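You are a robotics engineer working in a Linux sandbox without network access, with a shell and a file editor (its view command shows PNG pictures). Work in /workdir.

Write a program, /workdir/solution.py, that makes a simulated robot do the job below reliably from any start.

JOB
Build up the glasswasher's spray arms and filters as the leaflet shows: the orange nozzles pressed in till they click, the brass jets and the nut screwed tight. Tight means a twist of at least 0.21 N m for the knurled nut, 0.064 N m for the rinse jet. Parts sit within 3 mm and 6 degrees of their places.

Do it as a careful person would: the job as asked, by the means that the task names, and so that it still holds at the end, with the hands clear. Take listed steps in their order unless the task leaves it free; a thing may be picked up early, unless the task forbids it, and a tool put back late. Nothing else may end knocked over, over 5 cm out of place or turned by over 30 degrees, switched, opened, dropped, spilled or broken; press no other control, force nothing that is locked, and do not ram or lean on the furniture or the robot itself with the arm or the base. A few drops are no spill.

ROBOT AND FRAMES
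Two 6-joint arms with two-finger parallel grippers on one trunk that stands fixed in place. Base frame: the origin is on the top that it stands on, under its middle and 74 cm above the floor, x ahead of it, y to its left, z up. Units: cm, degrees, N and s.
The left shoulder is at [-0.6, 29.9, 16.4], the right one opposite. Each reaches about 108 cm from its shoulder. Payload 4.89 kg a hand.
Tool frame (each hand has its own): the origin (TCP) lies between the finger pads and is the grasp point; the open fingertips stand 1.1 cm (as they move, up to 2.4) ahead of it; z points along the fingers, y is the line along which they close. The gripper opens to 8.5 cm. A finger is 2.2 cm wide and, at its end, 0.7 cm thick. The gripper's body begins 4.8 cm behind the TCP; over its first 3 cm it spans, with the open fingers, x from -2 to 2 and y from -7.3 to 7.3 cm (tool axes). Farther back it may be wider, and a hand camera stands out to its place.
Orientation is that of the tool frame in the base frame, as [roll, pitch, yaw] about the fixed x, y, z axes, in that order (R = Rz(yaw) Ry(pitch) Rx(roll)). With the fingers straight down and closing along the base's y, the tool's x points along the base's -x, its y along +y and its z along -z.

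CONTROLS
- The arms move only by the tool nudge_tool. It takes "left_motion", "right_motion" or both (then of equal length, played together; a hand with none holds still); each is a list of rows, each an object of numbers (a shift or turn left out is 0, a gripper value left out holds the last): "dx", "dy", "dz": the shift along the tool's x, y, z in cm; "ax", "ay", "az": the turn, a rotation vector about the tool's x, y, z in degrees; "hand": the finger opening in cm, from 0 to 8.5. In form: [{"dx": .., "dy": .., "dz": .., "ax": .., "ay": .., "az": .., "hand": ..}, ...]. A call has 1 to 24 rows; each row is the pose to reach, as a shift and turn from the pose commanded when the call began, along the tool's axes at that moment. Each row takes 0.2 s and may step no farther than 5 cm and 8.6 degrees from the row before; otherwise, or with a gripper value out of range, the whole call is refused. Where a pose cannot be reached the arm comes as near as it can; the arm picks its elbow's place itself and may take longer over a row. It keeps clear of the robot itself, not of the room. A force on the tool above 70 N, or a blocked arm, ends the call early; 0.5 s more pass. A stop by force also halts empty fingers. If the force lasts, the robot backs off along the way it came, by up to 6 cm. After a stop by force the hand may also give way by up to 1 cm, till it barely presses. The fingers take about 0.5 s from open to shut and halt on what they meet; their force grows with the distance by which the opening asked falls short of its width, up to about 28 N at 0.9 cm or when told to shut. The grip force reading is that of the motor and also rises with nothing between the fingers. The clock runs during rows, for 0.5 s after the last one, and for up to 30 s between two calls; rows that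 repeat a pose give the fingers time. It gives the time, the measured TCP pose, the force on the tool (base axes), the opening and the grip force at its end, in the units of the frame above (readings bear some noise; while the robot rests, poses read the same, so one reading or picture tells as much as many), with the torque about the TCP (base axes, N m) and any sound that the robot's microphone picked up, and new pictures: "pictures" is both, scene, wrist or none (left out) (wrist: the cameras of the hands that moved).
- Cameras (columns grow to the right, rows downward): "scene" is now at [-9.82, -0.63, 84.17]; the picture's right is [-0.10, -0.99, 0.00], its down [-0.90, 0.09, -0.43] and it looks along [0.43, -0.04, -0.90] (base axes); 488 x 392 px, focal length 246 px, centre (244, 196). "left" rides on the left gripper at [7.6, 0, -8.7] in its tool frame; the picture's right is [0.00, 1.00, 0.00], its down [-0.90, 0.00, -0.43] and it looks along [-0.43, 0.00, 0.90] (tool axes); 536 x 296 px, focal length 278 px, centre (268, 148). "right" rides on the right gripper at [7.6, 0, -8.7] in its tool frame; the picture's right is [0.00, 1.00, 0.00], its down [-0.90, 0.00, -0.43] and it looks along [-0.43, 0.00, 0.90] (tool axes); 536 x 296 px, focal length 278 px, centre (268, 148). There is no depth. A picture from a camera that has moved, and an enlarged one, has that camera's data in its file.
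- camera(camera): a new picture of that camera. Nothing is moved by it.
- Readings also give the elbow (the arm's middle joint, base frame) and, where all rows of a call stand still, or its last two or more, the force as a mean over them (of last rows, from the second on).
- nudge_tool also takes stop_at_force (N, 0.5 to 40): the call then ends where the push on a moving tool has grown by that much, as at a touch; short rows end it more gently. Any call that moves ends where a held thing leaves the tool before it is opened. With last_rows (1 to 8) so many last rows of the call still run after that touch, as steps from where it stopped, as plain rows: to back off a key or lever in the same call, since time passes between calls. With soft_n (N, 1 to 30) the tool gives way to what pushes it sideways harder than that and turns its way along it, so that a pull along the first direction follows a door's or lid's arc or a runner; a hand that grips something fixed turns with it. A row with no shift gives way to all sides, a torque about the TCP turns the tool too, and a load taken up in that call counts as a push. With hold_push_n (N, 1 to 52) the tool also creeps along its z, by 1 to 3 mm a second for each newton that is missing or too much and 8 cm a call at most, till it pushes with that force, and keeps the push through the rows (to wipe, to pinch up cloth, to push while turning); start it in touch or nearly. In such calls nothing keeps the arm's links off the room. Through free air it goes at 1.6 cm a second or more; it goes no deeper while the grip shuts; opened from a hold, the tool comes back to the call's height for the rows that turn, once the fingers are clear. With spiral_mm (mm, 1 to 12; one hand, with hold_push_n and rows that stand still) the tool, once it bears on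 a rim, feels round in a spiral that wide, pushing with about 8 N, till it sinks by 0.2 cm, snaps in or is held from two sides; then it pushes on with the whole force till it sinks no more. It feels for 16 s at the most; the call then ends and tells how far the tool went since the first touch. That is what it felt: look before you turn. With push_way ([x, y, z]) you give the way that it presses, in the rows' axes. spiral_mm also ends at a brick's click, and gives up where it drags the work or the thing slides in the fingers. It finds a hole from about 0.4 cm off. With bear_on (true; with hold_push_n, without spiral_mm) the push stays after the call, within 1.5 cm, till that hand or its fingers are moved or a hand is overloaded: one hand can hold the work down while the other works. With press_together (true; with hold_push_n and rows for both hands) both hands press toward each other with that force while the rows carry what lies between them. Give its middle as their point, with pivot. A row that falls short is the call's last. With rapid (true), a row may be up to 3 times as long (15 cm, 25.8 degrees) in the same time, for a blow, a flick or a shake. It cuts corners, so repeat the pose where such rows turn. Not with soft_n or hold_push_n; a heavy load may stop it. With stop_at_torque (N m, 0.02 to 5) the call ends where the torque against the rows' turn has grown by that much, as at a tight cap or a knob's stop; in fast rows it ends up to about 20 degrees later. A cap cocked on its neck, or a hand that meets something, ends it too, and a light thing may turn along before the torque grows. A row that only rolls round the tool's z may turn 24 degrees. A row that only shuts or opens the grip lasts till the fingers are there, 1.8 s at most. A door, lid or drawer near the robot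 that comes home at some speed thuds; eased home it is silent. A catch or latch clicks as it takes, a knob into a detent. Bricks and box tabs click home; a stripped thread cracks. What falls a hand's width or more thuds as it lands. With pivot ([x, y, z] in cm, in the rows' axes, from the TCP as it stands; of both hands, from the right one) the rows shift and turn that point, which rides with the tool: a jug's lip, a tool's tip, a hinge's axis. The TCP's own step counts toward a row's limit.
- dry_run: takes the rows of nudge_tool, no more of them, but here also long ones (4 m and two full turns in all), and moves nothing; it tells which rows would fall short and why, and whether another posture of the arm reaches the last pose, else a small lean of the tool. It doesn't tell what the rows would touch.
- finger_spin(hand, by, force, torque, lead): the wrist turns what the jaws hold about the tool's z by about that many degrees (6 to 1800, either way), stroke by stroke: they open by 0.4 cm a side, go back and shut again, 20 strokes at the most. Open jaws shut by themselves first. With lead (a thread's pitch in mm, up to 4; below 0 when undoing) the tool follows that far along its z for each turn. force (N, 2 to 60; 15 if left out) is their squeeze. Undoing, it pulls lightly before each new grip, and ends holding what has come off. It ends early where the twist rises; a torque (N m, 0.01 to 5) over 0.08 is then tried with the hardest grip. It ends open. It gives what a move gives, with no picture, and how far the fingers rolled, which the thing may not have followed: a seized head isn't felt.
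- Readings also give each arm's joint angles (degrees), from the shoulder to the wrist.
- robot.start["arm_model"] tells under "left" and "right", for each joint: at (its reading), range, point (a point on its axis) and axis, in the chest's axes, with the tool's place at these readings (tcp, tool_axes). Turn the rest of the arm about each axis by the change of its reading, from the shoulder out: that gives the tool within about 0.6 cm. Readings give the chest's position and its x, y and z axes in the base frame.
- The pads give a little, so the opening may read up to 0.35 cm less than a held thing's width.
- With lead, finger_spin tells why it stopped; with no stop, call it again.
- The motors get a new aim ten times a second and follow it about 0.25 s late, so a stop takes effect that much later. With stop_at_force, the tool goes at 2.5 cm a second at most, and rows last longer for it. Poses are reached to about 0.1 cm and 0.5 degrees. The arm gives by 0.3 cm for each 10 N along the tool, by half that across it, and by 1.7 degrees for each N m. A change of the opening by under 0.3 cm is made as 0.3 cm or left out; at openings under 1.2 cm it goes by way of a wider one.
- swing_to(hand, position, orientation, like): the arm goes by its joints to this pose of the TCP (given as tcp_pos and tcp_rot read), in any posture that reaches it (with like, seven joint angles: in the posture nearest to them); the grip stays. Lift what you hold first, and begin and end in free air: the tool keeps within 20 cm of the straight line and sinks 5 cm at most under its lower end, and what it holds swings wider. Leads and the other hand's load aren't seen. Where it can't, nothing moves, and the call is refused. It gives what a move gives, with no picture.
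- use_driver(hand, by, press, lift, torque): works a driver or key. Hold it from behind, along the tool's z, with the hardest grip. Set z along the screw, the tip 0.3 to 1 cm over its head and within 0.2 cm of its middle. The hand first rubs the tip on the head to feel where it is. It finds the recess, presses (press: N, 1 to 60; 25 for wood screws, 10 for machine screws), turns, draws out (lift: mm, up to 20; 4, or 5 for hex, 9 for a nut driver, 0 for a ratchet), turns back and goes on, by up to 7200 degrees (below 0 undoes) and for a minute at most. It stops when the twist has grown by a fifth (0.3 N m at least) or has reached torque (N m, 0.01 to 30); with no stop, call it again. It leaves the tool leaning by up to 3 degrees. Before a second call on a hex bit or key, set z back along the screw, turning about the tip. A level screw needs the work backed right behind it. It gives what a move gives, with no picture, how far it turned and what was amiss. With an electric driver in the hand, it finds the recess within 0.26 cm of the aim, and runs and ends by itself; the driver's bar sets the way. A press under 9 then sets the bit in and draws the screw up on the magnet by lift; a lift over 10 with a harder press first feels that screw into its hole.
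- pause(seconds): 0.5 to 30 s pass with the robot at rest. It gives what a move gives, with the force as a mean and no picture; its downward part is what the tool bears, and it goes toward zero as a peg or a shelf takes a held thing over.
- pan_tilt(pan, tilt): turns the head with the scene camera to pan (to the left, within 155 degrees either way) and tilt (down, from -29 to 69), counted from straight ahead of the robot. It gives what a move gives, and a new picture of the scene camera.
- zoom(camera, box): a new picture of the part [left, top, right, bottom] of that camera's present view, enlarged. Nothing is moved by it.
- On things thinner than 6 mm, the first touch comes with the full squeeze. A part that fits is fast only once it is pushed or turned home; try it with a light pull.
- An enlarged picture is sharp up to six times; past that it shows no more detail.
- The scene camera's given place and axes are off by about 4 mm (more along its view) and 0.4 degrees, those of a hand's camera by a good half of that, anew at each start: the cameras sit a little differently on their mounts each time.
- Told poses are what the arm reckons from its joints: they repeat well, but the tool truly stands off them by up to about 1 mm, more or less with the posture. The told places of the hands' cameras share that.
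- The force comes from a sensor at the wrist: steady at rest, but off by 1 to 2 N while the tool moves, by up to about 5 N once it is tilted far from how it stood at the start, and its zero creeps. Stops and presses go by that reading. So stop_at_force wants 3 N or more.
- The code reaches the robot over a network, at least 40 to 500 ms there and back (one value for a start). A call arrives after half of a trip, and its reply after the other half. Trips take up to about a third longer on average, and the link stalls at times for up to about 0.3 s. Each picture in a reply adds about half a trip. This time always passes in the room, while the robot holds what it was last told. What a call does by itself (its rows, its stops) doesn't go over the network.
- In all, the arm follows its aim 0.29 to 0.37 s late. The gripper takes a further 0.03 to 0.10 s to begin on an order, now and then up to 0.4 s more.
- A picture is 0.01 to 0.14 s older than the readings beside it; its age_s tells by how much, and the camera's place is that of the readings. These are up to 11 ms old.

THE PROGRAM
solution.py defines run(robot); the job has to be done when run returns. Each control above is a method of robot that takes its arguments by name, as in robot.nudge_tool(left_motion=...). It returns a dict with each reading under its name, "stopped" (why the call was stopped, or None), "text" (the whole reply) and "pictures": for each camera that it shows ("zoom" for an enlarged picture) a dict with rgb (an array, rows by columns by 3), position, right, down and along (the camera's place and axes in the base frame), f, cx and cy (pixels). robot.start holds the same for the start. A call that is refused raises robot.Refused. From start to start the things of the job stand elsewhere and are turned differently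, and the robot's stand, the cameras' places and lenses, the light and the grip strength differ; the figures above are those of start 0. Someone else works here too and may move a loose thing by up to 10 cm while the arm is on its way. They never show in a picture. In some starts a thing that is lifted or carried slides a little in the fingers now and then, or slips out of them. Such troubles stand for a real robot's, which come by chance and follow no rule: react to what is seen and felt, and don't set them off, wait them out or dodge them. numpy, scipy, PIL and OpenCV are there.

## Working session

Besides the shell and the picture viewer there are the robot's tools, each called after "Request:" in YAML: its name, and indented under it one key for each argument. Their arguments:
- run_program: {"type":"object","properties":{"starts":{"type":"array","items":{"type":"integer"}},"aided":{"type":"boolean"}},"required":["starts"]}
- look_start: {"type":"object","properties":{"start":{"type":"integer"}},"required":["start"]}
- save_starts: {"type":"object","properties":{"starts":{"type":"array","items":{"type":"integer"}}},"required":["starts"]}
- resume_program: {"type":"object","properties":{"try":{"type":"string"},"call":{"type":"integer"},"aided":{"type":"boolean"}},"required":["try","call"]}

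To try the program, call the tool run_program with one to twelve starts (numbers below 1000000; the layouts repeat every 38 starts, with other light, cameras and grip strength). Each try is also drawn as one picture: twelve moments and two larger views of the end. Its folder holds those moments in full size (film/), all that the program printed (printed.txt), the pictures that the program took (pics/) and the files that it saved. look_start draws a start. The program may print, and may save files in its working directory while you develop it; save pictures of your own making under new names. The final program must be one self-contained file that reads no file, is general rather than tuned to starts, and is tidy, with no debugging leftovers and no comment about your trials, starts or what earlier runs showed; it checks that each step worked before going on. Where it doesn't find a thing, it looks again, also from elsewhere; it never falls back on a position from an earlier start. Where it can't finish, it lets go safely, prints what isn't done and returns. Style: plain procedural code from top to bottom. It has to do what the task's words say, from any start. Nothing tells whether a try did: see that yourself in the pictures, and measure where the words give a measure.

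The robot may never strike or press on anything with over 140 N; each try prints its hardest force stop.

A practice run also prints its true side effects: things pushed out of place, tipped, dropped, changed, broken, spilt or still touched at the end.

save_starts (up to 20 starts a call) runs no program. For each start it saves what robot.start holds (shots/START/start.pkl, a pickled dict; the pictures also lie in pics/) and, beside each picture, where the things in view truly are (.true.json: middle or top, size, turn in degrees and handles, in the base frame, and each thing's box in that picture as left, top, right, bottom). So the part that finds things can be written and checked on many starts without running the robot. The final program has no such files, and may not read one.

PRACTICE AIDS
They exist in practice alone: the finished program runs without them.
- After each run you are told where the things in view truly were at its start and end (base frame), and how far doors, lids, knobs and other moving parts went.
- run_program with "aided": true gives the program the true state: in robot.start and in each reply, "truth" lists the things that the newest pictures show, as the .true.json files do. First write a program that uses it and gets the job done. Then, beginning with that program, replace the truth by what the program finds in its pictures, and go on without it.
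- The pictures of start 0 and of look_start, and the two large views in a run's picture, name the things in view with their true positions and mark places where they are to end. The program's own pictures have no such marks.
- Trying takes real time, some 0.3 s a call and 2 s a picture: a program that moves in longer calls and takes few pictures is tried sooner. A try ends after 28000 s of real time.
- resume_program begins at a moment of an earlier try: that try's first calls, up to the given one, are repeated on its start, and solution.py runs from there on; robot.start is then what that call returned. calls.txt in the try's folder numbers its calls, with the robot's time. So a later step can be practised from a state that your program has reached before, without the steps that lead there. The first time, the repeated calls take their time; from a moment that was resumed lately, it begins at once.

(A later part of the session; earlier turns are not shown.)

```bash
cd /workdir; cat dev/p4_vision.py dev/p5_find.py
```

```text
# ---------------------------------------------------------------- fitting shapes to pictures

def outline(core, radius):
    """Points round a sweep's core, each with its outward direction."""
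    count = 3 if radius < 0.3 else 6 if radius < 1.3 else 9
    if core.any():
        count = 2 if radius < 0.5 else 4
    points, outward = [], []
    for quarter in range(4):
        angles = (quarter + (np.arange(count) + 0.5) / count) * np.pi / 2
        corner = core * np.sign([np.cos(angles[0]), np.sin(angles[0])])
        points += [corner] * count
        outward += [(np.cos(a), np.sin(a)) for a in angles]
        following = corner * ((-1, 1), (1, -1))[quarter % 2]
        span = length(following - corner)
        along = 0 if span == 0 else int(2.5 * np.sqrt(span)) + 1
        points += [corner + (following - corner) * (i + 0.5) / along for i in range(along)]
        outward += [(np.cos((quarter + 1) * np.pi / 2), np.sin((quarter + 1) * np.pi / 2))] * along
    return np.array(points), np.array(outward)


def sweep_edges(profile, core, pose, eye):
    """Points, tangents, outward directions and outline flags of the edges that face an eye."""
    eye = carry(inverse(pose), eye)
    base, out = outline(core, profile[1:-1, 0].max())
    steps = np.diff(profile, axis=0)
    slopes = np.c_[steps[:, 1], -steps[:, 0]] / length(steps)[:, None]
    rims = np.dstack([base + profile[:, :1, None] * out, np.repeat(profile[:, 1:], len(out), 1)])
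    normals = np.dstack([slopes[:, :1, None] * out, np.repeat(slopes[:, 1:], len(out), 1)])
    facing = ((eye - rims[:-1]) * normals).sum(2)
    before, after = facing[:-1] > 0, facing[1:] > 0
    convex = (steps[:-1, 0] * steps[1:, 1] - steps[:-1, 1] * steps[1:, 0] > 0)[:, None]
    shown = np.where(convex, before | after, before & after)
    tangents = np.broadcast_to(np.c_[-out[:, 1], out[:, 0], np.zeros(len(out))], rims[1:-1].shape)
    edges = [(rims[1:-1][shown], tangents[shown], (normals[:-1] + normals[1:])[shown], (before != after)[shown])]
    for band in range(1, len(steps) - 1):
        if slopes[band, 0] > 0.5 and length(steps[band]) > 0.3:
            for k in np.flatnonzero(facing[band] * np.roll(facing[band], 1) < 0):
                share = facing[band, k] / (facing[band, k] - facing[band, k - 1])
                ends = rims[band:band + 2, k] * (1 - share) + rims[band:band + 2, k - 1] * share
                count = int(5 * np.sqrt(length(steps[band])))
                edges.append((ends[0] + (ends[1] - ends[0]) * (np.arange(count)[:, None] + 0.5) / count,
                              np.tile(ends[1] - ends[0], (count, 1)), np.tile(normals[band, k], (count, 1)),
                              np.ones(count, bool)))
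    points, tangents, outward, flags = (np.concatenate(column) for column in zip(*edges))
    return carry(pose, points), tangents @ pose[:3, :3].T, outward @ pose[:3, :3].T, flags


def seen_edges(view, kind, pose, blockers=(), anywhere=False):
    """A shape's unhidden edge points in its own frame, their pixels, their normals there and outline flags."""
    shape = SHAPES[kind]
    camera = inverse(pose) @ eye_pose(view)
    points, tangents, outward, flags = (np.concatenate(column) for column in zip(
        *(sweep_edges(*one, camera[:3, 3]) for one in shape["sweeps"])))
    rays = camera[:3, 3] - points
    rays /= length(rays)[:, None]
    reach = np.arange(40) * (0.1 + 0.007 * np.arange(40)) + 0.2
    pack = packed(shape["solids"] + placed(list(blockers), inverse(pose)))
    depth = distances((points + reach[:, None, None] * rays).reshape(-1, 3), pack).reshape(len(reach), -1).min(0)
    across = np.cross(tangents, rays)
    across = (across * np.sign((across * outward).sum(1))[:, None]) @ camera[:3, :2]
    pixels = project(view, carry(pose, points))
    inside = ((pixels > 3) & (pixels < np.array(view["rgb"].shape[1::-1]) - 4)).all(1)
    shown = (depth > -0.05) & (inside | anywhere) & (length(across) > 1e-3)
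    return points[shown], pixels[shown], across[shown] / length(across[shown])[:, None], flags[shown]


def smoothed(view, blur):
    cache = view.setdefault("cache", {})
    if blur not in cache:
        cache[blur] = cv2.GaussianBlur(view["rgb"], (0, 0), blur)
    return cache[blur]


def ramp(values, low, high):
    return np.clip((values - low) / (high - low), 0, 1)


HUES = {"wash nozzle": (10, 29), "rinse jet": (33, 56), "thrust washer": (-14, 7), "fine sieve": (100, 155),
        "board": (200, 232)}


def tint(kind, rgb):
    """A measure that is higher on this kind of thing than round it."""
    if kind in HUES:
        hue, saturation, _ = np.moveaxis(cv2.cvtColor(rgb + 3, cv2.COLOR_RGB2HSV), -1, 0)
        low, high = HUES[kind]
        off = np.abs((hue - (low + high) / 2 + 180) % 360 - 180) - (high - low) / 2
        return ramp(off, 5, -1) * ramp(saturation, 0.3, 0.55)
    if kind in ("spacer sleeve", "knurled nut"):
        return -np.log(rgb.max(-1) + 10)
    return np.log(rgb[..., 0] + 10) * (kind not in ("overflow pipe", "filter cup", "leaflet"))


def edge_table(view, kind, pixels, normals, flags, step, half=20):
    """For each edge point, how much each place along its normal looks like that edge."""
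    image = smoothed(view, 0.7 * step)
    offsets = np.arange(-half - 1, half + 2) * step
    profiles = 0
    for aside in (-1.5, 0, 1.5):
        grid = pixels[:, None] + offsets[:, None] * normals[:, None] + aside * step * normals[:, None, ::-1] * (-1, 1)
        profiles = profiles + cv2.remap(image, grid.astype("f4"), None, cv2.INTER_LINEAR,
                                        borderMode=cv2.BORDER_REPLICATE) / 3
    level = ndimage.uniform_filter1d(profiles.mean(2), 9, axis=1)[:, 1:-1] + 30
    contrast = length(profiles[:, 2:] - profiles[:, :-2]) / level
    table = contrast / (contrast + 0.15)
    shade = tint(kind, profiles)
    fall = shade[:, :-2] - shade[:, 2:]
    table += 0.5 * flags[:, None] * fall / (np.abs(fall) + 0.2)
    return table - ndimage.uniform_filter1d(table, 15, axis=1) * 0.7, contrast


def edge_slopes(view, pose, points, normals):
    """Pixels by which edges move along their normals for a twist of the thing, and for one of the camera."""
    own = inverse(eye_pose(view)) @ pose
    seen = carry(own, points)
    pull = view["f"] / seen[:, 2:] * np.c_[normals, -(normals * seen[:, :2]).sum(1) / seen[:, 2]]
    turned = pull @ own[:3, :3]
    return (np.c_[turned, np.radians(np.cross(points, turned))], -np.c_[pull, np.radians(np.cross(seen, pull))])


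def nearest_peaks(table, contrast, within):
    """Offsets of the edges nearest to the model's, and how far each is to be trusted."""
    half = table.shape[1] // 2
    peaks = (contrast >= np.roll(contrast, 1, 1)) & (contrast > np.roll(contrast, -1, 1))
    worth = np.where(peaks, table, 0) * np.exp(-0.5 * ((np.arange(2 * half + 1) - half) / within) ** 2)
    best, rows = worth[:, 1:-1].argmax(1) + 1, np.arange(len(table))
    a, b, c = (contrast[rows, best + i] for i in (-1, 0, 1))
    offsets = best - half + np.clip(0.5 * (a - c) / np.minimum(a - 2 * b + c, -1e-6), -0.5, 0.5)
    return offsets, np.clip(worth[rows, best], 0, 0.3) / 0.3


def edge_data(view, kind, pose, step, blockers):
    points, pixels, normals, flags = seen_edges(view, kind, pose, list(blockers) + view.get("blockers", []))
    if len(points) < 8:
        return None
    table, contrast = edge_table(view, kind, pixels, normals, flags, step)
    return (table, contrast, np.where(flags, 1.0, 0.6), *(s / step for s in edge_slopes(view, pose, points, normals)))


def pixel_scale(view, pose):
    return view["f"] / max(1.0, carry(inverse(eye_pose(view)), pose[:3, 3])[2])


def fit(views, kind, pose, spread, reach, blockers=(), stray=0.0):
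    """The pose that best explains the views' edges, the least share of edges found in a view, and their weight.

    spread is how far each part of the twist is expected to be off, reach how far the edges may be, in cm.
    """
    spread, start = np.array(spread, float) + 1e-6, pose
    pose = pose @ from_twist(RANDOM.normal(0, spread * stray))
    for share in (1.0, 0.5, 0.25) if reach else ():
        data = [edge_data(view, kind, pose, max(1, round(pixel_scale(view, pose) * reach * share / 14)), blockers)
                for view in views]
        if not any(data):
            break
        table, _, weights, slopes, _ = (np.concatenate(column) for column in zip(*filter(None, data)))
        so_far, rows = to_twist(inverse(start) @ pose), np.arange(len(table))
        mean, scatter = np.zeros(6), np.diag((spread * share) ** 2)
        for blur in (3, 2.5, 2, 1.5, 1.2, 1, 0.7, 0.7):
            twists = np.r_[[mean], RANDOM.multivariate_normal(mean, scatter, 250, method="eigh")]
            places = np.clip(np.rint(twists @ slopes.T).astype(int) + 20, 0, 40)
            scores = ndimage.gaussian_filter1d(table, blur, axis=1)[rows, places] @ weights / weights.sum()
            best = twists[np.argsort(0.002 * (((twists + so_far) / spread) ** 2).sum(1) - scores)[:25]]
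            mean, scatter = best.mean(0), 0.75 * np.cov(best.T) + 0.25 * scatter
        pose = pose @ from_twist(mean)
    for within in (3.0, 2.0, 1.5, 1.5):
        data = [edge_data(view, kind, pose, 1 + (pixel_scale(view, pose) > 70), blockers) for view in views]
        if not any(data):
            break
        table, contrast, weights, slopes, _ = (np.concatenate(column) for column in zip(*filter(None, data)))
        offsets, trust = nearest_peaks(table, contrast, within)
        weighted = slopes.T * weights * trust / 10
        pose = pose @ from_twist(np.linalg.solve(weighted @ slopes + np.diag(spread ** -2),
                                                 weighted @ offsets - to_twist(inverse(start) @ pose) / spread ** 2))
    found = [(nearest_peaks(one[0], one[1], 1.5)[1] @ one[2], one[2].sum()) if one else (0, 1) for one in data]
    return pose, min(seen / due for seen, due in found), sum(seen - 0.45 * due for seen, due in found)


def best_fit(views, kind, pose, spread, reach, blockers=()):
    """The best of several fits from different beginnings, as (pose, match)."""
    fits = [fit(views, kind, pose, np.array(spread) / 3, reach / 4, blockers)]
    for attempt in range(12):
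        fits.append(fit(views, kind, pose, spread, reach / (1 + attempt % 2), blockers, min(1.0, attempt // 2 / 2)))
        best = max(fits, key=lambda one: one[2])
        if attempt >= 2 and best[1] > 0.82:
            break
    keepfit(views, kind, pose, spread, reach, blockers, best)  #D
    return best[:2]


def calibrate(views, things):
    """Correct the cameras' told poses, and the poses of things, till all views agree."""
    cameras = sorted({view["camera"] for view in views})
    spread = np.concatenate([spread for _, spread in things] + [[0.25] * 3 + [0.25] * 3] * len(cameras)) + 1e-6
    so_far = np.zeros(len(spread))
    for step, within in ((3, 6), (3, 4), (2, 4), (2, 3), (1, 3), (1, 2), (1, 1.5), (1, 1.5)):
        matrix, vector = np.diag(spread ** -2), -so_far / spread ** 2
        for view in views:
            for i, (thing, _) in enumerate(things):
                data = edge_data(view, thing["kind"], thing["pose"], step, ())
                if data:
                    offsets, trust = nearest_peaks(data[0], data[1], within)
                    slopes = np.zeros((len(offsets), len(spread)))
                    j = len(things) + cameras.index(view["camera"])
                    slopes[:, 6 * i:6 * i + 6], slopes[:, 6 * j:6 * j + 6] = data[3:]
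                    weighted = slopes.T * data[2] * trust / 10
                    matrix, vector = matrix + weighted @ slopes, vector + weighted @ offsets
        change = np.linalg.solve(matrix, vector)
        so_far += change
        twists = [from_twist(twist) for twist in change.reshape(-1, 6)]
        for (thing, _), twist in zip(things, twists):
            thing["pose"] = thing["pose"] @ twist
        for camera, twist in zip(cameras, twists[len(things):]):
            LENS[camera] = LENS.get(camera, np.eye(4)) @ twist


# ---------------------------------------------------------------- finding things

PARTS = {kind: kind for kind in ("overflow pipe", "filter cup", "fine sieve", "bearing ring", "wash arm",
                                 "spacer sleeve", "rinse arm", "thrust washer", "knurled nut")}
PARTS.update({"wash nozzle %d" % (i + 1): "wash nozzle" for i in range(6)})
PARTS.update({"rinse jet %d" % (i + 1): "rinse jet" for i in range(4)})
TWO_SIDED = ("overflow pipe", "bearing ring", "spacer sleeve", "thrust washer")
ARMS = ("wash arm", "rinse arm")
RINGS = ("bearing ring", "spacer sleeve", "thrust washer", "knurled nut")


def middle_of(kind):
    shape = SHAPES[kind]
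    return np.array([0, 0, (shape["low"] + shape["high"]) / 2 if "low" in shape else HUB_TOP])


def size_of(kind):
    shape = SHAPES[kind]
    return np.hypot(shape["radius"], (shape["high"] - shape["low"]) / 2) if "tubes" in shape else 12.3


def solids_of(names):
    return [solid for name in names for solid in placed(SHAPES[WORLD[name]["kind"]]["solids"], WORLD[name]["pose"])]


def place_of(thing):
    return carry(thing["pose"], middle_of(thing["kind"]))


def lean_of(pose):
    return angle(pose[:3, 2], np.array([0, 0, 1.0]))


def floor_at(points):
    """The height of the table, the board or the plate under points."""
    points = np.asarray(points, float)
    heights = np.zeros(points.shape[:-1])
    for name, half, top in (("board", (14, 36), BOARD_TOP), ("plate", (9, 14), PLATE_TOP)):
        if name in WORLD:
            over = (np.abs(carry(inverse(WORLD[name]["pose"]), points)[..., :2]) < half).all(-1)
            heights = np.where(over, WORLD[name]["pose"][2, 3] + top, heights)
    return heights


def resting(kind, yaw, lean):
    """A part's pose at rest on the plane z = 0, with its middle over the origin."""
    pose = turn("z", yaw) @ turn("y", lean) @ shift(*-middle_of(kind))
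    if "tubes" not in SHAPES[kind]:
        return shift(z=middle_of(kind)[2]) @ pose
    corners = [(x, 0, z) for outer, _, low, high in SHAPES[kind]["tubes"] for z in (low, high) for x in (-outer, outer)]
    return shift(z=-carry(pose, corners)[:, 2].min()) @ pose


def settled(kind, pose):
    """A pose made exact where the part plainly rests flat; a part that is alike at both ends points up."""
    if kind not in PARTS.values():
        return pose
    middle = carry(pose, middle_of(kind))
    if kind in TWO_SIDED and pose[2, 2] < 0:
        pose = pose @ shift(z=SHAPES[kind]["high"]) @ turn("x", 180)
    for lean in (0, 90, 180):
        yaw = heading(pose[:3, 2] if lean == 90 else pose[:3, 0])
        flat = shift(*middle[:2], floor_at(middle)) @ resting(kind, yaw, lean)
        if abs(lean_of(pose) - lean) < 5 and length(carry(flat, middle_of(kind)) - middle) < 0.4:
            return flat
    return pose


def on_the_level(pose, sideways, yaw):
    """The spread of a twist that keeps a thing's height and lean."""
    return np.r_[sideways * np.sqrt(1.0001 - pose[2, :3] ** 2), yaw * np.abs(pose[2, :3])]
< truncated lines 291-311 >
...arange(0, 360, step / (np.sin(np.radians(lean)) + 0.01))]


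def rescaled(view, factor):
    rgb = cv2.resize(smoothed(view, max(0.3, 0.4 / factor)), None, fx=factor, fy=factor)
    return dict(view, rgb=rgb, f=view["f"] * factor, centre=(view["centre"] + 0.5) * factor - 0.5, cache={})


def direction_maps(view, kind, border):
    """How much each pixel looks like an inner edge, or like the outline, for 16 directions of its normal."""
    image = smoothed(view, 0.8)
    level = cv2.blur(image.mean(2), (7, 7)) + 30
    shade = cv2.GaussianBlur(tint(kind, image).astype("f4"), (0, 0), 0.6)
    slopes, rises = ([cv2.Sobel(one, -1, *order) / 4 for order in ((1, 0), (0, 1))] for one in (image, shade))
    maps = np.zeros((32, *np.add(level.shape, 2 * border)), "f2")
    inside = maps[:, border:-border, border:-border]
    for i in range(8):
        c, s = float(np.cos(i * np.pi / 8)), float(np.sin(i * np.pi / 8))
        across, along = (length(a * slopes[0] + b * slopes[1]) / level for a, b in ((c, s), (-s, c)))
        inner = cv2.GaussianBlur(across / (across + 0.15) - 0.7 * along / (along + 0.15), (0, 0), 0.8)
        rise = c * rises[0] + s * rises[1]
        rise = cv2.GaussianBlur(0.5 * rise / (np.abs(rise) + 0.2), (0, 0), 0.8)
        inside[i] = inside[i + 8] = 0.6 * inner
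        inside[i + 16], inside[i + 24] = inner - rise, inner + rise
    return maps


def likely_pixels(view, kind, scale):
    """Where the middle of this kind of thing may be, by colour or by darkness."""
    image = smoothed(view, 0.8)
    if kind in HUES:
        return cv2.GaussianBlur(tint(kind, image), (0, 0), 0.6 * scale) > 0.15
    square = np.ones((int(6 * scale),) * 2, "u1")
    if kind == "bearing ring":
        ratio = (cv2.morphologyEx(image.min(2), cv2.MORPH_OPEN, square) + 5) / (image.min(2) + 5)
        return cv2.GaussianBlur(ratio, (0, 0), scale) < 0.93
    ratio = (image.max(2) + 5) / (cv2.morphologyEx(image.max(2), cv2.MORPH_CLOSE, square) + 5)
    if kind == "overflow pipe":
        return ratio > 0
    return cv2.GaussianBlur(ratio, (0, 0), (0.3 if "arm" in kind else 0.8) * scale) < 0.8


def in_sight(view, points):
    """Which points lie on the table with nothing big, and no part that is in its place, before them."""
    big = ROOM[1:] + view.get("blockers", []) + solids_of({"leaflet"} & set(WORLD))
    big += placed([TRAY], WORLD["board"]["pose"]) + [upper_arm(hand, PARKED)[2] for hand in SIDE]
    rays = eye_pose(view)[:3, 3] - points
    low, high = np.transpose(TABLE)
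    shown = ((points[:, :2] > low) & (points[:, :2] < high)).all(1)
    for solids, depth, reaches in ((big, 0.9, np.arange(11) ** 1.7), (solids_of(SEATED), 0, range(16))):
        for reach in reaches if solids else ():
            shown &= distances(points + np.minimum(1, reach / length(rays))[:, None] * rays, packed(solids)) > -depth
    return shown


def changes(view, earlier):
    """The points of the table at which two pictures from the head differ."""
    points = np.mgrid[slice(*TABLE[0], 0.5), slice(*TABLE[1], 0.5), 0:1].reshape(3, -1).T
    points[:, 2] = floor_at(points) + 0.8
    now, then = (cv2.remap(smoothed(one, 3), project(one, points)[None].astype("f4"), None, cv2.INTER_LINEAR)[0]
                 for one in (view, earlier))
    ratios = np.log((now + 15) / (then + 15))
    return points[length(ratios - np.median(ratios, 0)) > 0.25]


def credit(view, kind, points):
    """How far a match at each point is believed: less where none is expected, least where one was refuted."""
    factors = np.ones(len(points))
    if "expected" in view:
        factors[view["expected"].query(points[:, :2])[0] > 0.8] = 0.85
    for point in [point for other, point in REFUTED if other == kind]:
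        factors[length((points - point)[:, :2]) < 1.5] *= 0 if view["camera"] == "scene" else 0.9
    return factors


def steadiness(kind, pose):
    """Less than one for a ring on its rim: it hardly stays so, and many shadows look like it."""
    return 0.78 if kind in RINGS and abs(lean_of(pose) - 90) < 30 else 1.0


def elbow_room(kind, pose, others):
    """Less than one for a loose part that would reach into the plate or into one of these parts."""
    balls = moved_balls(pose, part_balls(kind))
    return 1 - 0.5 * ramp(-distances(balls[:, :3], packed(solids_of(["plate", *others]))).min(), 0.2, 0.6)


def candidates(view, kind, ways, count, near=None):
    """The poses at which a kind's edges match a picture best; near is (point, radius) to search only there."""
    reference = np.array([33.0, 0, 0]) if near is None else near[0]
    scale = 14 if kind in ("wash nozzle", "rinse jet") else 10 if "tubes" in SHAPES[kind] else 6
    view = rescaled(view, scale / pixel_scale(view, shift(*reference)))
    rows, columns = np.nonzero(likely_pixels(view, kind, scale)[::2, ::2])
    pixels = np.c_[columns, rows] * 2
    rise = middle_of(kind)[2] - SHAPES[kind].get("low", 0)
    floors = floor_at(at_height(view, pixels, BOARD_TOP + rise))
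    if reference[2] - size_of(kind) > floor_at(reference) + 0.3:
        floors[:] = reference[2] - rise
    points = at_height(view, pixels, floors[:, None] + rise)
    allowed = np.ones(len(points), bool) if near is None else length((points - near[0])[:, :2]) < near[1]
    allowed[allowed] = in_sight(view, points[allowed])
    pixels, points, floors = pixels[allowed], points[allowed], floors[allowed]
    factors = credit(view, kind, points)
    maps = direction_maps(view, kind, 120)
    cell_size = length(eye_pose(view)[:3, 3] - reference) / (6 if scale > 6 else 3)
    cells = np.rint((points - reference)[:, :2] / cell_size) @ (1, 100)
    found = []
    for cell in np.unique(cells):
        own = np.flatnonzero(cells == cell)
        centre = points[own].mean(0)
        for yaw, lean in ways:
            rest = resting(kind, yaw, lean)
            lift = carry(rest, middle_of(kind))[2]
            pose = shift(*centre[:2], floors[own].mean()) @ rest
            _, edge, normals, flags = seen_edges(dict(view, blockers=[]), kind, pose, anywhere=True)
            few = slice(None, None, len(edge) // 70 + 1)
            offsets = np.rint(edge - project(view, carry(pose, middle_of(kind))))[few].astype(int).clip(-119, 119) + 120
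            layers = np.rint(np.arctan2(normals[:, 1], normals[:, 0]) * 8 / np.pi).astype(int) % 16 + 16 * flags
            scores = maps[layers[few], pixels[own, 1:] + offsets[:, 1], pixels[own, :1] + offsets[:, 0]]
            scores = scores.mean(1, "f4") * factors[own] * steadiness(kind, pose)
            for _ in range(3):
                best = own[scores.argmax()]
                spot = at_height(view, pixels[best], floors[best] + lift)
                found.append((scores.max(), shift(*spot[:2], floors[best]) @ rest))
                scores[length(pixels[own] - pixels[best]) < scale] = -1
    chosen = []
    for score, pose in sorted(found, key=lambda pair: -pair[0]):
        same = [other for other in chosen
                if length((carry(pose, middle_of(kind)) - carry(other, middle_of(kind)))[:2]) < 1]
        if score > 0.05 and len(chosen) < count and len(same) < (3 if near is None else 6) and all(
                angle(pose[:3, 2], other[:3, 2]) > 30 for other in same):
            chosen.append(pose)
    return chosen


def freedom(kind, sideways, upward, lean):
    """The spread of a part's twist: turned parts have no turn of their own."""
    if "tubes" in SHAPES[kind]:
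        return [sideways, sideways, max(sideways, upward), lean, lean, 0]
    return [sideways, sideways, upward, lean / 3, lean / 5, 2 * sideways + 0.5]


def find_board(view):
    rows, columns = np.nonzero(cv2.GaussianBlur(tint("board", smoothed(view, 2)), (0, 0), 2)[::3, ::3] > 0.3)
    points = at_height(view, np.c_[columns, rows] * 3, BOARD_TOP)[:, :2]
    blue = np.histogram2d(*points.T, bins=(np.arange(0, 71), np.arange(-60, 61)))[0] > 3
    covered = ndimage.uniform_filter(blue.astype(float), (28, 72), mode="constant")
    if covered.max() < 0.25:
        raise Setback("the parts board is not to be seen")
    middle = np.argwhere(covered > covered.max() - 0.005).mean(0) - (0, 60)
    (x, y), _, yaw = cv2.minAreaRect(points[(np.abs(points - middle) < (17, 39)).all(1)].astype("f4"))
    pose = fit([view], "board", shift(x, y) @ turn("z", (yaw + 45) % 90 - 45), [1, 1, 0.3, 0, 0, 1], 2)[0]
    pose[2, 3] = 0
    WORLD["board"] = dict(kind="board", pose=pose)


def find_leaflet(view):
    pose = WORLD["board"]["pose"] @ shift(26)
    for offsets, reach in (([(x, y) for x in (-4, 0, 4) for y in range(-15, 16, 3)], 3),
                           ([(x, 0) for x in np.arange(-3, 3.1, 0.5)], 0.7)):
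        fits = [fit([view, view["whole"]], "leaflet", pose @ shift(*offset), [reach / 2] * 2 + [0, 0, 0, 2], reach)
                for offset in offsets]
        pose = max(fits, key=lambda one: one[2])[0]
    WORLD["leaflet"] = dict(kind="leaflet", pose=pose)


def find_plate(view):
    guesses = candidates(view, "plate", ways_to_rest("plate", False), 3, (WORLD["board"]["pose"][:3, 3], 24))
    found = sightings(view, "plate", guesses)
    if not found or found[0][0] < 0.4:
        raise Setback("the sump plate is not to be seen")
    pose = found[0][1]
    WORLD["plate"] = dict(kind="plate", pose=shift(*pose[:2, 3], BOARD_TOP) @ turn("z", heading(pose[:3, 0])))


def sightings(view, kind, guesses):
    """Guessed poses fitted to the picture, as (match, pose), the best first."""
    fits = [fit([view], kind, pose, freedom(kind, 0.2, 0.2, 6), 0.5) for pose in guesses]
    return sorted(((match, settled(kind, pose)) for pose, match, _ in fits), key=lambda pair: -pair[0])


def in_line(view, place, others):
    """Whether a place is seen in the same direction as one of the others."""
    ray = eye_pose(view)[:3, 3] - place
    return any(length(np.cross(ray, other - place)) < 1.1 * length(ray) for other in others)


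def assign(view, wanted, near=None):
    """Find the wanted parts in a picture, none of them where a known part is, and note them."""
    taken = [place_of(thing) for name, thing in WORLD.items() if name not in wanted and name in PARTS]
    spots, best = [], {}
    for kind in sorted({PARTS[name] for name in wanted}):
        names = [name for name in PARTS if PARTS[name] == kind]
        guesses = candidates(view, kind, ways_to_rest(kind, any(map(TRIES.get, names))), 14 + 2 * len(names), near)
        guesses += [WORLD[name]["pose"] for name in names if name in wanted and name in WORLD]
        for match, pose in sightings(view, kind, guesses):
            place = carry(pose, middle_of(kind))
            match *= elbow_room(kind, pose, SEATED)
            match *= (match > 0.68) * credit(view, kind, place[None])[0] * steadiness(kind, pose)
            if match and not in_line(view, place, taken):
                if not any(length((place - spot)[:2]) < 1.3 for spot in spots):
                    spots.append(place)
                best.setdefault((kind, np.argmin([length((place - spot)[:2]) for spot in spots])), (match, pose))
    matches = np.array([[best.get((PARTS[name], i), (0,))[0] for i in range(len(spots))] for name in wanted])
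    for name in wanted:
        WORLD.pop(name, None)
    for row, column in zip(*linear_sum_assignment(matches ** 3, maximize=True)):
        if matches[row, column]:
            WORLD[wanted[row]] = dict(kind=PARTS[wanted[row]], pose=best[PARTS[wanted[row]], column][1])
            WORLD[wanted[row]]["match"] = matches[row, column]  #D


def lowered(view, name, pose):
    """A part's pose moved along the line of sight to the lowest place where it is in view and has room."""
    middle, pack = carry(pose, middle_of(PARTS[name])), packed(solids_of(set(WORLD) - {name}) + ROOM[:1])
    ray = eye_pose(view)[:3, 3] - middle
    steps = ray / ray[2] * (np.arange(0.4, 20, 0.1)[:, None] - middle[2])
    balls = moved_balls(pose, part_balls(PARTS[name]))
    gaps = distances((balls[:, :3] + steps[:, None]).reshape(-1, 3), pack).reshape(len(steps), -1) - balls[:, 3] / 1.5
    return shift(*steps[np.argmax((gaps.min(1) > -0.15) & in_sight(view, middle + steps))]) @ pose


def hunches(view, name):
    """Poses in which a part may be leaning on other things or lying on top of them, the likeliest first."""
    kind, found, chosen = PARTS[name], [], []
    known = [place_of(thing) for thing in WORLD.values() if thing["kind"] == kind]
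    for near in (None, (carry(WORLD["plate"]["pose"], (0, 0, 9.5)), 16)):
        for _, pose in sightings(view, kind, candidates(view, kind, ways_to_lean(kind), 24, near)):
            pose, match, _ = fit([view], kind, lowered(view, name, pose), freedom(kind, 0.2, 0.2, 10), 0.5)
            place = carry(pose, middle_of(kind))
            if match > 0.6 and not in_line(view, place, known):
                found.append((match * credit(view, kind, place[None])[0], place, pose))
    for _, place, pose in sorted(found, key=lambda one: -one[0]):
        if all(length(place - carry(other, middle_of(kind))) > 1.2 for other in chosen):
            chosen.append(pose)
    return chosen


def neighbours(name, point, within=10):
    """The solids of the other things near a point."""
    skipped = [name, "leaflet"] + [held for held, _ in HELD.values()]
    solids = solids_of(other for other in WORLD if other not in skipped) + ROOM[4:6]
    return [solid for solid in solids if distances(point[None], packed([solid]))[0] < within]


def measure(views, name):
    """A part's pose from close pictures, and the share of its edges that the worse of them shows."""
    thing = WORLD[name]
    kind, place = thing["kind"], place_of(thing)
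    blockers = [solid for solid in neighbours(name, place) if solid[1][0] > 2 or solid[1][2] > 1.5]
    ways = ways_to_rest(kind, True)
    guesses = [thing["pose"]] + [pose for view in views for pose in candidates(view, kind, ways, 4, (place, 1.3))]
    fits = []
    for _ in range(3):
        for reach in (0.9, 0.5):
            fits += [fit(views, kind, guess, freedom(kind, 0.4 * reach, 0.5 * reach, 9 * reach), reach, blockers)
                     for guess in guesses]
            best = [pose for pose, _, _ in sorted(fits, key=lambda one: -one[2])[:3]]
            guesses = best + [pose @ shift(z=height) @ turn("x", 180) for pose in best
                              for height in {SHAPES[kind]["high"], 2 * middle_of(kind)[2]}]
        pose, match, _ = fit(views, kind, best[0], freedom(kind, 0.1, 0.1, 3), 0.25, blockers)
        if match > 0.75:
            break
        middle = shift(*carry(pose, middle_of(kind))) @ turn("z", RANDOM.uniform(0, 360))
        guesses = [middle @ turn("z", yaw) @ turn("y", lean) @ shift(*-middle_of(kind))
                   for yaw, lean in (*ways, *RANDOM.permutation(ways_to_lean(kind))[:15])]
        if kind in ARMS:
            guesses = [thing["pose"] @ from_twist(RANDOM.normal(0, (1, 0.3, 1, 10, 4, 1))) for _ in range(20)]
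    return settled(kind, pose), match
```

```bash
cd /workdir; cat dev/p6_plan.py; sed -n 68,96p dev/p5_find.py
```

```text
# ---------------------------------------------------------------- choosing grips

# kind -> half width, the heights between which it is gripped, and how low fingers may reach at its place
GRIPS = {"overflow pipe": (1.2, 0.2, 8.8, 5.0), "filter cup": (2.4, 0.3, 3.8, 2.0),
         "fine sieve": (0.65, 0.8, 4.05, 3.05), "bearing ring": (2.1, 0, 1.0, 0.2), "wash arm": (1.5, 0, 2.4, 0.2),
         "wash nozzle": (0.8, 0, 1.22, 0.25), "spacer sleeve": (1.645, 0, 2.2, 0.4), "rinse arm": (1.2, 0, 2.0, 0.2),
         "thrust washer": (1.4, 0, 1.0, 0.2), "knurled nut": (1.56, 0.63, 1.82, 0.6),
         "rinse jet": (0.87, 0, 1.28, 0.25)}

# name -> what takes it, its pose there, and how far over that it meets the rim and is free to move sideways
SEATS = {"overflow pipe": ("plate", shift(*PIPE_SEAT, PLATE_TOP - 1.6), 1.6, 1.6),
         "filter cup": ("plate", shift(*CUP_SEAT, PLATE_TOP - 1.6), 1.6, 1.6),
         "fine sieve": ("filter cup", shift(z=0.4), 3.4, 3.4)}
for part, height, spin in (("bearing ring", HUB_TOP, 0), ("wash arm", 6.4, 90), ("spacer sleeve", 8.8, 0),
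                           ("rinse arm", 11.0, 0), ("thrust washer", SQUARE_TOP, 0), ("knurled nut", 14.0, 0)):
    rim = SQUARE_TOP if height < SQUARE_TOP else THREAD_TOP
    SEATS[part] = "plate", shift(z=height) @ turn("z", spin), rim - height, THREAD_TOP - height
for part, arm, depth in (("wash nozzle", "wash arm", 0.9), ("rinse jet", "rinse arm", 0.5)):
    for number, hole in enumerate(sorted(SHAPES[arm]["holes"], key=abs), 1):
        SEATS["%s %d" % (part, number)] = arm, shift(hole, 0, SHAPES[arm]["thick"]), depth, depth

# kind -> how far over its place it comes to bear before it is pressed or screwed home
PROUD = {"wash nozzle": 0.3, "knurled nut": 0.75, "rinse jet": 0.34}

# kind -> the twist to which it is screwed in, and the twist that it then has to withstand, in N m
THREADS = {"knurled nut": (0.3, 0.25), "rinse jet": (0.1, 0.085)}
PITCH = 0.125


def seat_of(name):
    return WORLD[SEATS[name][0]]["pose"] @ SEATS[name][1]


def grips(kind, tilt):
    """Places on a part for the middle of the fingertips' edge at one tilt of the tool, and how poor each is."""
    _, low, high, _ = GRIPS[kind]
    x, z = np.meshgrid(np.arange(-15, 16) / 10, np.arange(low - 1.5, high + 1.5, 0.05))
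    edges = np.c_[x.ravel(), np.zeros(x.size), z.ravel()]
    wall = (np.linspace((0, 0, low), (0, 0, high), 40)[:, None] - edges) @ downward(0, tilt)[:3, :3]
    touch = ramp(np.abs(wall[..., 0]), 1.1, 0.7) * ramp(wall[..., 2], 0, -0.3) * ramp(wall[..., 2], -3.2, -2.9)
    span = touch.mean(0) * (high - low)
    centre = (wall * touch[..., None]).sum(0) / (touch.sum(0)[:, None] + 1e-6)
    poor = (3 * ramp(span, min(high - low, 2.2), 0) + 0.4 * np.abs(centre[:, 0]) + 0.1 * np.abs(centre[:, 2] + 1)
            + 0.03 * np.abs(edges[:, 2] - (low + high) / 2))
    return edges[span > 0.3], poor[span > 0.3]


def lowest_corner(pose, edges, tilt, half_width):
    """How low the fingertips reach for each of these grips on a part at a pose."""
    rises = np.abs((pose @ downward(0, tilt))[2, :2])
    return carry(pose, edges)[:, 2] - rises @ (1.1, half_width + 1.0)


def ways_to_hold(name, lean):
    """Grips across a part that suit both where it lies and the lean at which it is to be set down.

    The lean is None for its place. Each way has a cost, the part's pose as gripped, the tool's pose on it,
    the width between the fingers and the part's pose as it is to rest.
    """
    kind, pose = WORLD[name]["kind"], WORLD[name]["pose"]
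    half_width, _, _, lowest = GRIPS[kind]
    round_ = "tubes" in SHAPES[kind]
    if round_:
        pose = pose @ turn("z", heading(-pose[2, :2]))
    bottom = place_of(WORLD[name])[2] - carry(resting(kind, 0, lean_of(pose)), middle_of(kind))[2]
    steepest = 65 if lean is not None else 0 if kind in THREADS else 30
    for tilt in range(-170, 181, 10):
        last_slant = abs(abs(tilt) - (lean or 0))
        if last_slant > steepest:
            continue
        edges, poor = grips(kind, tilt)
        rest = np.eye(4) if lean is None else resting(kind, 0, np.copysign(lean, tilt))
        suits = lowest_corner(rest, edges, tilt, half_width) > (lowest if lean is None else 0.2) - 0.01
        if lean is None and kind in THREADS:
            suits &= edges[:, 0] == 0
        for spin in range(0, 360, 15 if round_ else 180):
            spun = pose @ turn("z", spin)
            way = spun @ downward(0, tilt)
            slant = 180 - lean_of(way)
            if slant > 65:
                continue
            heights = lowest_corner(spun, edges, tilt, half_width) - bottom
            fitting = [np.where(suits & (heights > rise), poor, np.inf) for rise in (0.19, 0.6, 1.1, 1.5)]
            cost = (slant / 50) ** 2 + (last_slant / (25 if lean is None else 50)) ** 2 + abs(way[2, 1])
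            for best in {costs.argmin() for costs in fitting if costs.min() < np.inf}:
                grip = shift(*edges[best]) @ downward(0, tilt) @ shift(z=-fingertip(2 * half_width))
                yield dict(cost=cost + poor[best], pose=spun, grip=grip, width=2 * half_width, rest=rest)


def ways_to_shift(name):
    """Grips on any two opposite sides of a turned part, good enough to move it into the open as it lies."""
    pose, middle = WORLD[name]["pose"], place_of(WORLD[name])
    points = carry(pose, [(outer * np.cos(a), outer * np.sin(a), z) for a in np.arange(24) * np.pi / 12
                          for outer, _, low, high in SHAPES[PARTS[name]]["tubes"] for z in np.linspace(low, high, 15)])
    foot = np.r_[middle[:2], points[:, 2].min()]
    for yaw, tilt, aside, depth in itertools.product(range(0, 360, 15), (0, -15, 15, -30, 30, -50, 50),
                                                     (0, -0.45, 0.45, -0.85, 0.85), (1, 0.55, 0.25, -0.1, -0.5)):
        edge = shift(*middle) @ downward(yaw, tilt) @ shift(aside, 0, depth)
        x, y, z = carry(inverse(edge), points).T
        passed, pinched = y[(np.abs(x) < 1.4) & (z < 0.2)], y[(np.abs(x) < 0.95) & (z < -0.15)]
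        clear = edge[2, 3] - 1.1 * abs(edge[2, 0]) > foot[2] + 0.2
        if clear and len(pinched) > 30 and np.ptp(passed) < min(7.2, np.ptp(pinched) + 0.2):
            width, oblique = np.ptp(passed), abs(np.sin(2 * np.arcsin(np.clip(pose[:3, 2] @ edge[:3, 1], -1, 1))))
            tool = edge @ shift(0, passed.min() + width / 2, -fingertip(width))
            yield dict(cost=2 * oblique + 4 * width + abs(tilt) / 15 + 2 * abs(aside) + 2 * (1 - depth), pose=pose,
                       grip=inverse(pose) @ tool, width=width, rest=shift(*-foot) @ pose)


def ways_by_the_hub(name):
    """Grips along an arm, on the ends of its hub, to move it away from what it lies against."""
    shape = SHAPES[PARTS[name]]
    width = 2 * shape["solids"][1][1][0]
    for yaw, aside in itertools.product((90, 270), (0, -0.4, 0.4)):
        grip = shift(z=shape["thick"] + 0.12) @ downward(yaw) @ shift(aside, 0, -fingertip(width))
        yield dict(cost=2 * abs(aside), pose=WORLD[name]["pose"], grip=grip, width=width, rest=np.eye(4))


def awkwardness(hand, tool, width, spare, heights, pack):
    """How cramped the hand is as it opens and shuts at a pose, backs off and rises; infinite where it can't."""
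    opened, shut = hand_balls(width + spare), hand_balls(width)
    checks = [(tool, opened), (tool, shut)] + [(tool @ shift(z=-back), opened) for back in (5, 2.5, 1)]
    checks += [(shift(z=height) @ tool, shut) for height in heights]
    bumps = sum(length(off[:3, 3]) < 0.35 and off[2, 2] > 0.99 and abs(off[1, 1]) > 0.98
                for off in (inverse(tool) @ pose for pose in BUMPED))
    if bumps > 1 or any(clearance(hand, pose, balls, pack) < 0.03 for pose, balls in checks):
        return np.inf
    q = joints_for(hand, tool)
    to_limits = np.minimum(q - JOINT_LOW, JOINT_HIGH - q)
    balls = moved_balls(tool, opened)
    strays = np.array([(x * far, y * far, 0) for far in (0.3, 0.8) for x, y in ((1, 0), (0, 1), (-1, 0), (0, -1))])
    gaps = distances((balls[:, :3] + strays[:, None]).reshape(-1, 3), pack).reshape(len(strays), -1) - balls[:, 3]
    to_trunk = least_gap(balls, packed(upper_arm(hand, q) + upper_arm(OTHER[hand], PARKED)))
    return ((gaps.min(1) < 0) @ np.repeat((1.2, 0.3), 4) + abs(q[5]) / 300 + 2 * ramp(to_limits, 15, 0).sum()
            + 6 * ramp(to_trunk, 6, 0) + 3 * bumps)


def free_spots(name):
    """Level places with room round them to set a part down, as (cost, point), the best first."""
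    kind, pack = WORLD[name]["kind"], obstacles("left", without=[name])
    size = {"overflow pipe": 5.0, "wash arm": 12.0, "rinse arm": 12.0}.get(kind, SHAPES[kind]["radius"] + 0.8)
    around = np.array([(np.cos(a), np.sin(a), 0) for a in np.arange(12) * np.pi / 6])
    if "holes" in SHAPES[kind]:
        footprint = np.array([(x, y, 0) for x in np.linspace(-size, size, 13) for y in (-2.2, 0, 2.2)])
    else:
        footprint = np.concatenate([around * far for far in np.linspace(0, size, 4)])
    surroundings = np.concatenate([around * far for far in (3.0, 4.0, 5.5)])
    spots = []
    for x in np.arange(18.0, 45, 1.5):
        for y in np.arange(-42.0, 42, 1.5):
            spot = np.array([x, y, floor_at((x, y, 0))])
            gaps = distances(np.r_[footprint, surroundings] + spot + (0, 0, 0.5), pack)
            if spot[2] < PLATE_TOP and np.abs(gaps[:len(footprint)] - 0.5).max() < 0.1:
                cost = 0.15 * (gaps < 0.4).sum() + length(spot - place_of(WORLD[name])) / 40 + abs(x - 30) / 30
                spots.append((cost + unrest(name), spot))
    chosen = []
    for cost, spot in sorted(spots, key=lambda pair: pair[0]):
        if len(chosen) < 20 and all(length(spot - other) > 4 + len(chosen) / 4 for _, other in chosen):
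            chosen.append((cost, spot))
    return chosen


def best_release(hand, name, way, spots, packs):
    """The least awkward pose for a held part on one of these spots, or with none at its place, as (cost, pose)."""
    kind = WORLD[name]["kind"]
    spins = range(0, 360, 15 if "tubes" in SHAPES[kind] else 180)
    if spots is None:
        free = SEATS[name][3]
        heights, goals = (free / 2, free, free + 3), [(0, seat_of(name) @ turn("z", spin)) for spin in spins]
    else:
        heights = (3,)
        goals = [(cost, shift(*spot) @ turn("z", spin) @ way["rest"]) for cost, spot in spots for spin in spins]
    best = (np.inf, None)
    for cost, pose in goals:
        if cost < best[0]:
            cost += awkwardness(hand, pose @ way["grip"], way["width"], 0.5, heights, packs[hand]) + unrest(name)
        for degrees in (-12, 12) if spots is None and kind == "wash nozzle" and cost < best[0] else ():
            turned = pose @ turn("z", degrees) @ way["grip"]
            cost += 5 * (clearance(hand, turned, hand_balls(way["width"]), packs[hand]) < 0.03)
        if cost < best[0] and abs(lean_of(pose) - 90) < 35:
            next_grip = shift(*carry(pose, middle_of(kind))) @ downward(heading(-pose[:3, 2]), 30) @ shift(z=-2.5)
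            cost += min(awkwardness(either, next_grip, 2 * GRIPS[kind][0], 1.2, (), packs[either]) for either in SIDE)
        if cost < best[0]:
            best = cost, pose
    return best


def best_move(name, ways, spots, packs):
    """The cheapest of these ways, completed by the hand, the fingers' spare opening and the part's goal; or None."""
    best, releases = dict(cost=np.inf), {}
    for way, hand in itertools.product(sorted(ways, key=lambda one: one["cost"]), SIDE):
        for spare, penalty in ((1.2, 0), (0.6, 1)):
            cost = way["cost"] + penalty + unrest(name)
            if cost < best["cost"]:
                cost += awkwardness(hand, way["pose"] @ way["grip"], way["width"], spare, (3,), packs[hand])
            if cost < best["cost"]:
                key = hand, way["grip"].round(2).tobytes()
                if key not in releases:
                    releases[key] = best_release(hand, name, way, spots, packs)
                if cost + releases[key][0] < best["cost"]:
                    best = dict(way, cost=cost + releases[key][0], hand=hand, spare=spare, goal=releases[key][1],
                                final=spots is None)
    return best if "hand" in best else None


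def plan_move(name, to_place):
    """How to take a part to its place, or else a step nearer: upright, on its side or just into the open."""
    choices = [ways_to_hold(name, None)] * to_place + [ways_to_hold(name, 0)]
    if "holes" in SHAPES[PARTS[name]]:
        choices.append(ways_by_the_hub(name))
    else:
        choices += [ways_to_hold(name, 115)] * int(lean_of(WORLD[name]["pose"]) > 125) + [ways_to_shift(name)]
    choices, spots = [list(ways) for ways in choices], free_spots(name)
    for margin in (3.0, 1.5, 0.3):
        packs = {hand: obstacles(hand, without=[name], margin=margin) for hand in SIDE}
        for step, ways in enumerate(choices):
            move = best_move(name, ways, None if to_place and step == 0 else spots, packs)
            if move:
                return move
    return None
    return pose


def on_the_level(pose, sideways, yaw):
    """The spread of a twist that keeps a thing's height and lean."""
    return np.r_[sideways * np.sqrt(1.0001 - pose[2, :3] ** 2), yaw * np.abs(pose[2, :3])]


def ways_to_rest(kind, toppled):
    """The headings and leans in which a part is looked for."""
    if "tubes" not in SHAPES[kind]:
        return [(yaw, 0) for yaw in np.arange(0, 360 if kind == "plate" else 180, 2.5)]
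    lying = [(yaw, 109 if kind == "fine sieve" else 90) for yaw in range(0, 360, 18)]
    if kind in ("wash nozzle", "rinse jet"):
        leans = [40] * (kind == "rinse jet") + [135] * toppled
        return [(0, 0), (0, 180)] + lying + [(yaw, lean) for lean in leans for yaw in range(0, 360, 30)]
    leaning = [(yaw, lean) for lean in (20, 42) for yaw in range(0, 360, 45)] * (kind != "overflow pipe")
    return [(0, 0)] + leaning + (lying + [(0, 180)]) * toppled


def ways_to_lean(kind):
    """Headings and leans that cover the ways in which a part may lean on something."""
    if "holes" in SHAPES[kind]:
        return [(yaw, lean) for lean in range(3, 45, 6) for yaw in range(0, 360, 4)]
    step = min(25, 45 / size_of(kind))
    return [(yaw, lean) for lean in np.arange(0, 91 if kind in TWO_SIDED else 181, step)
            for yaw in np.arange(0, 360, step / (np.sin(np.radians(lean)) + 0.01))]
```

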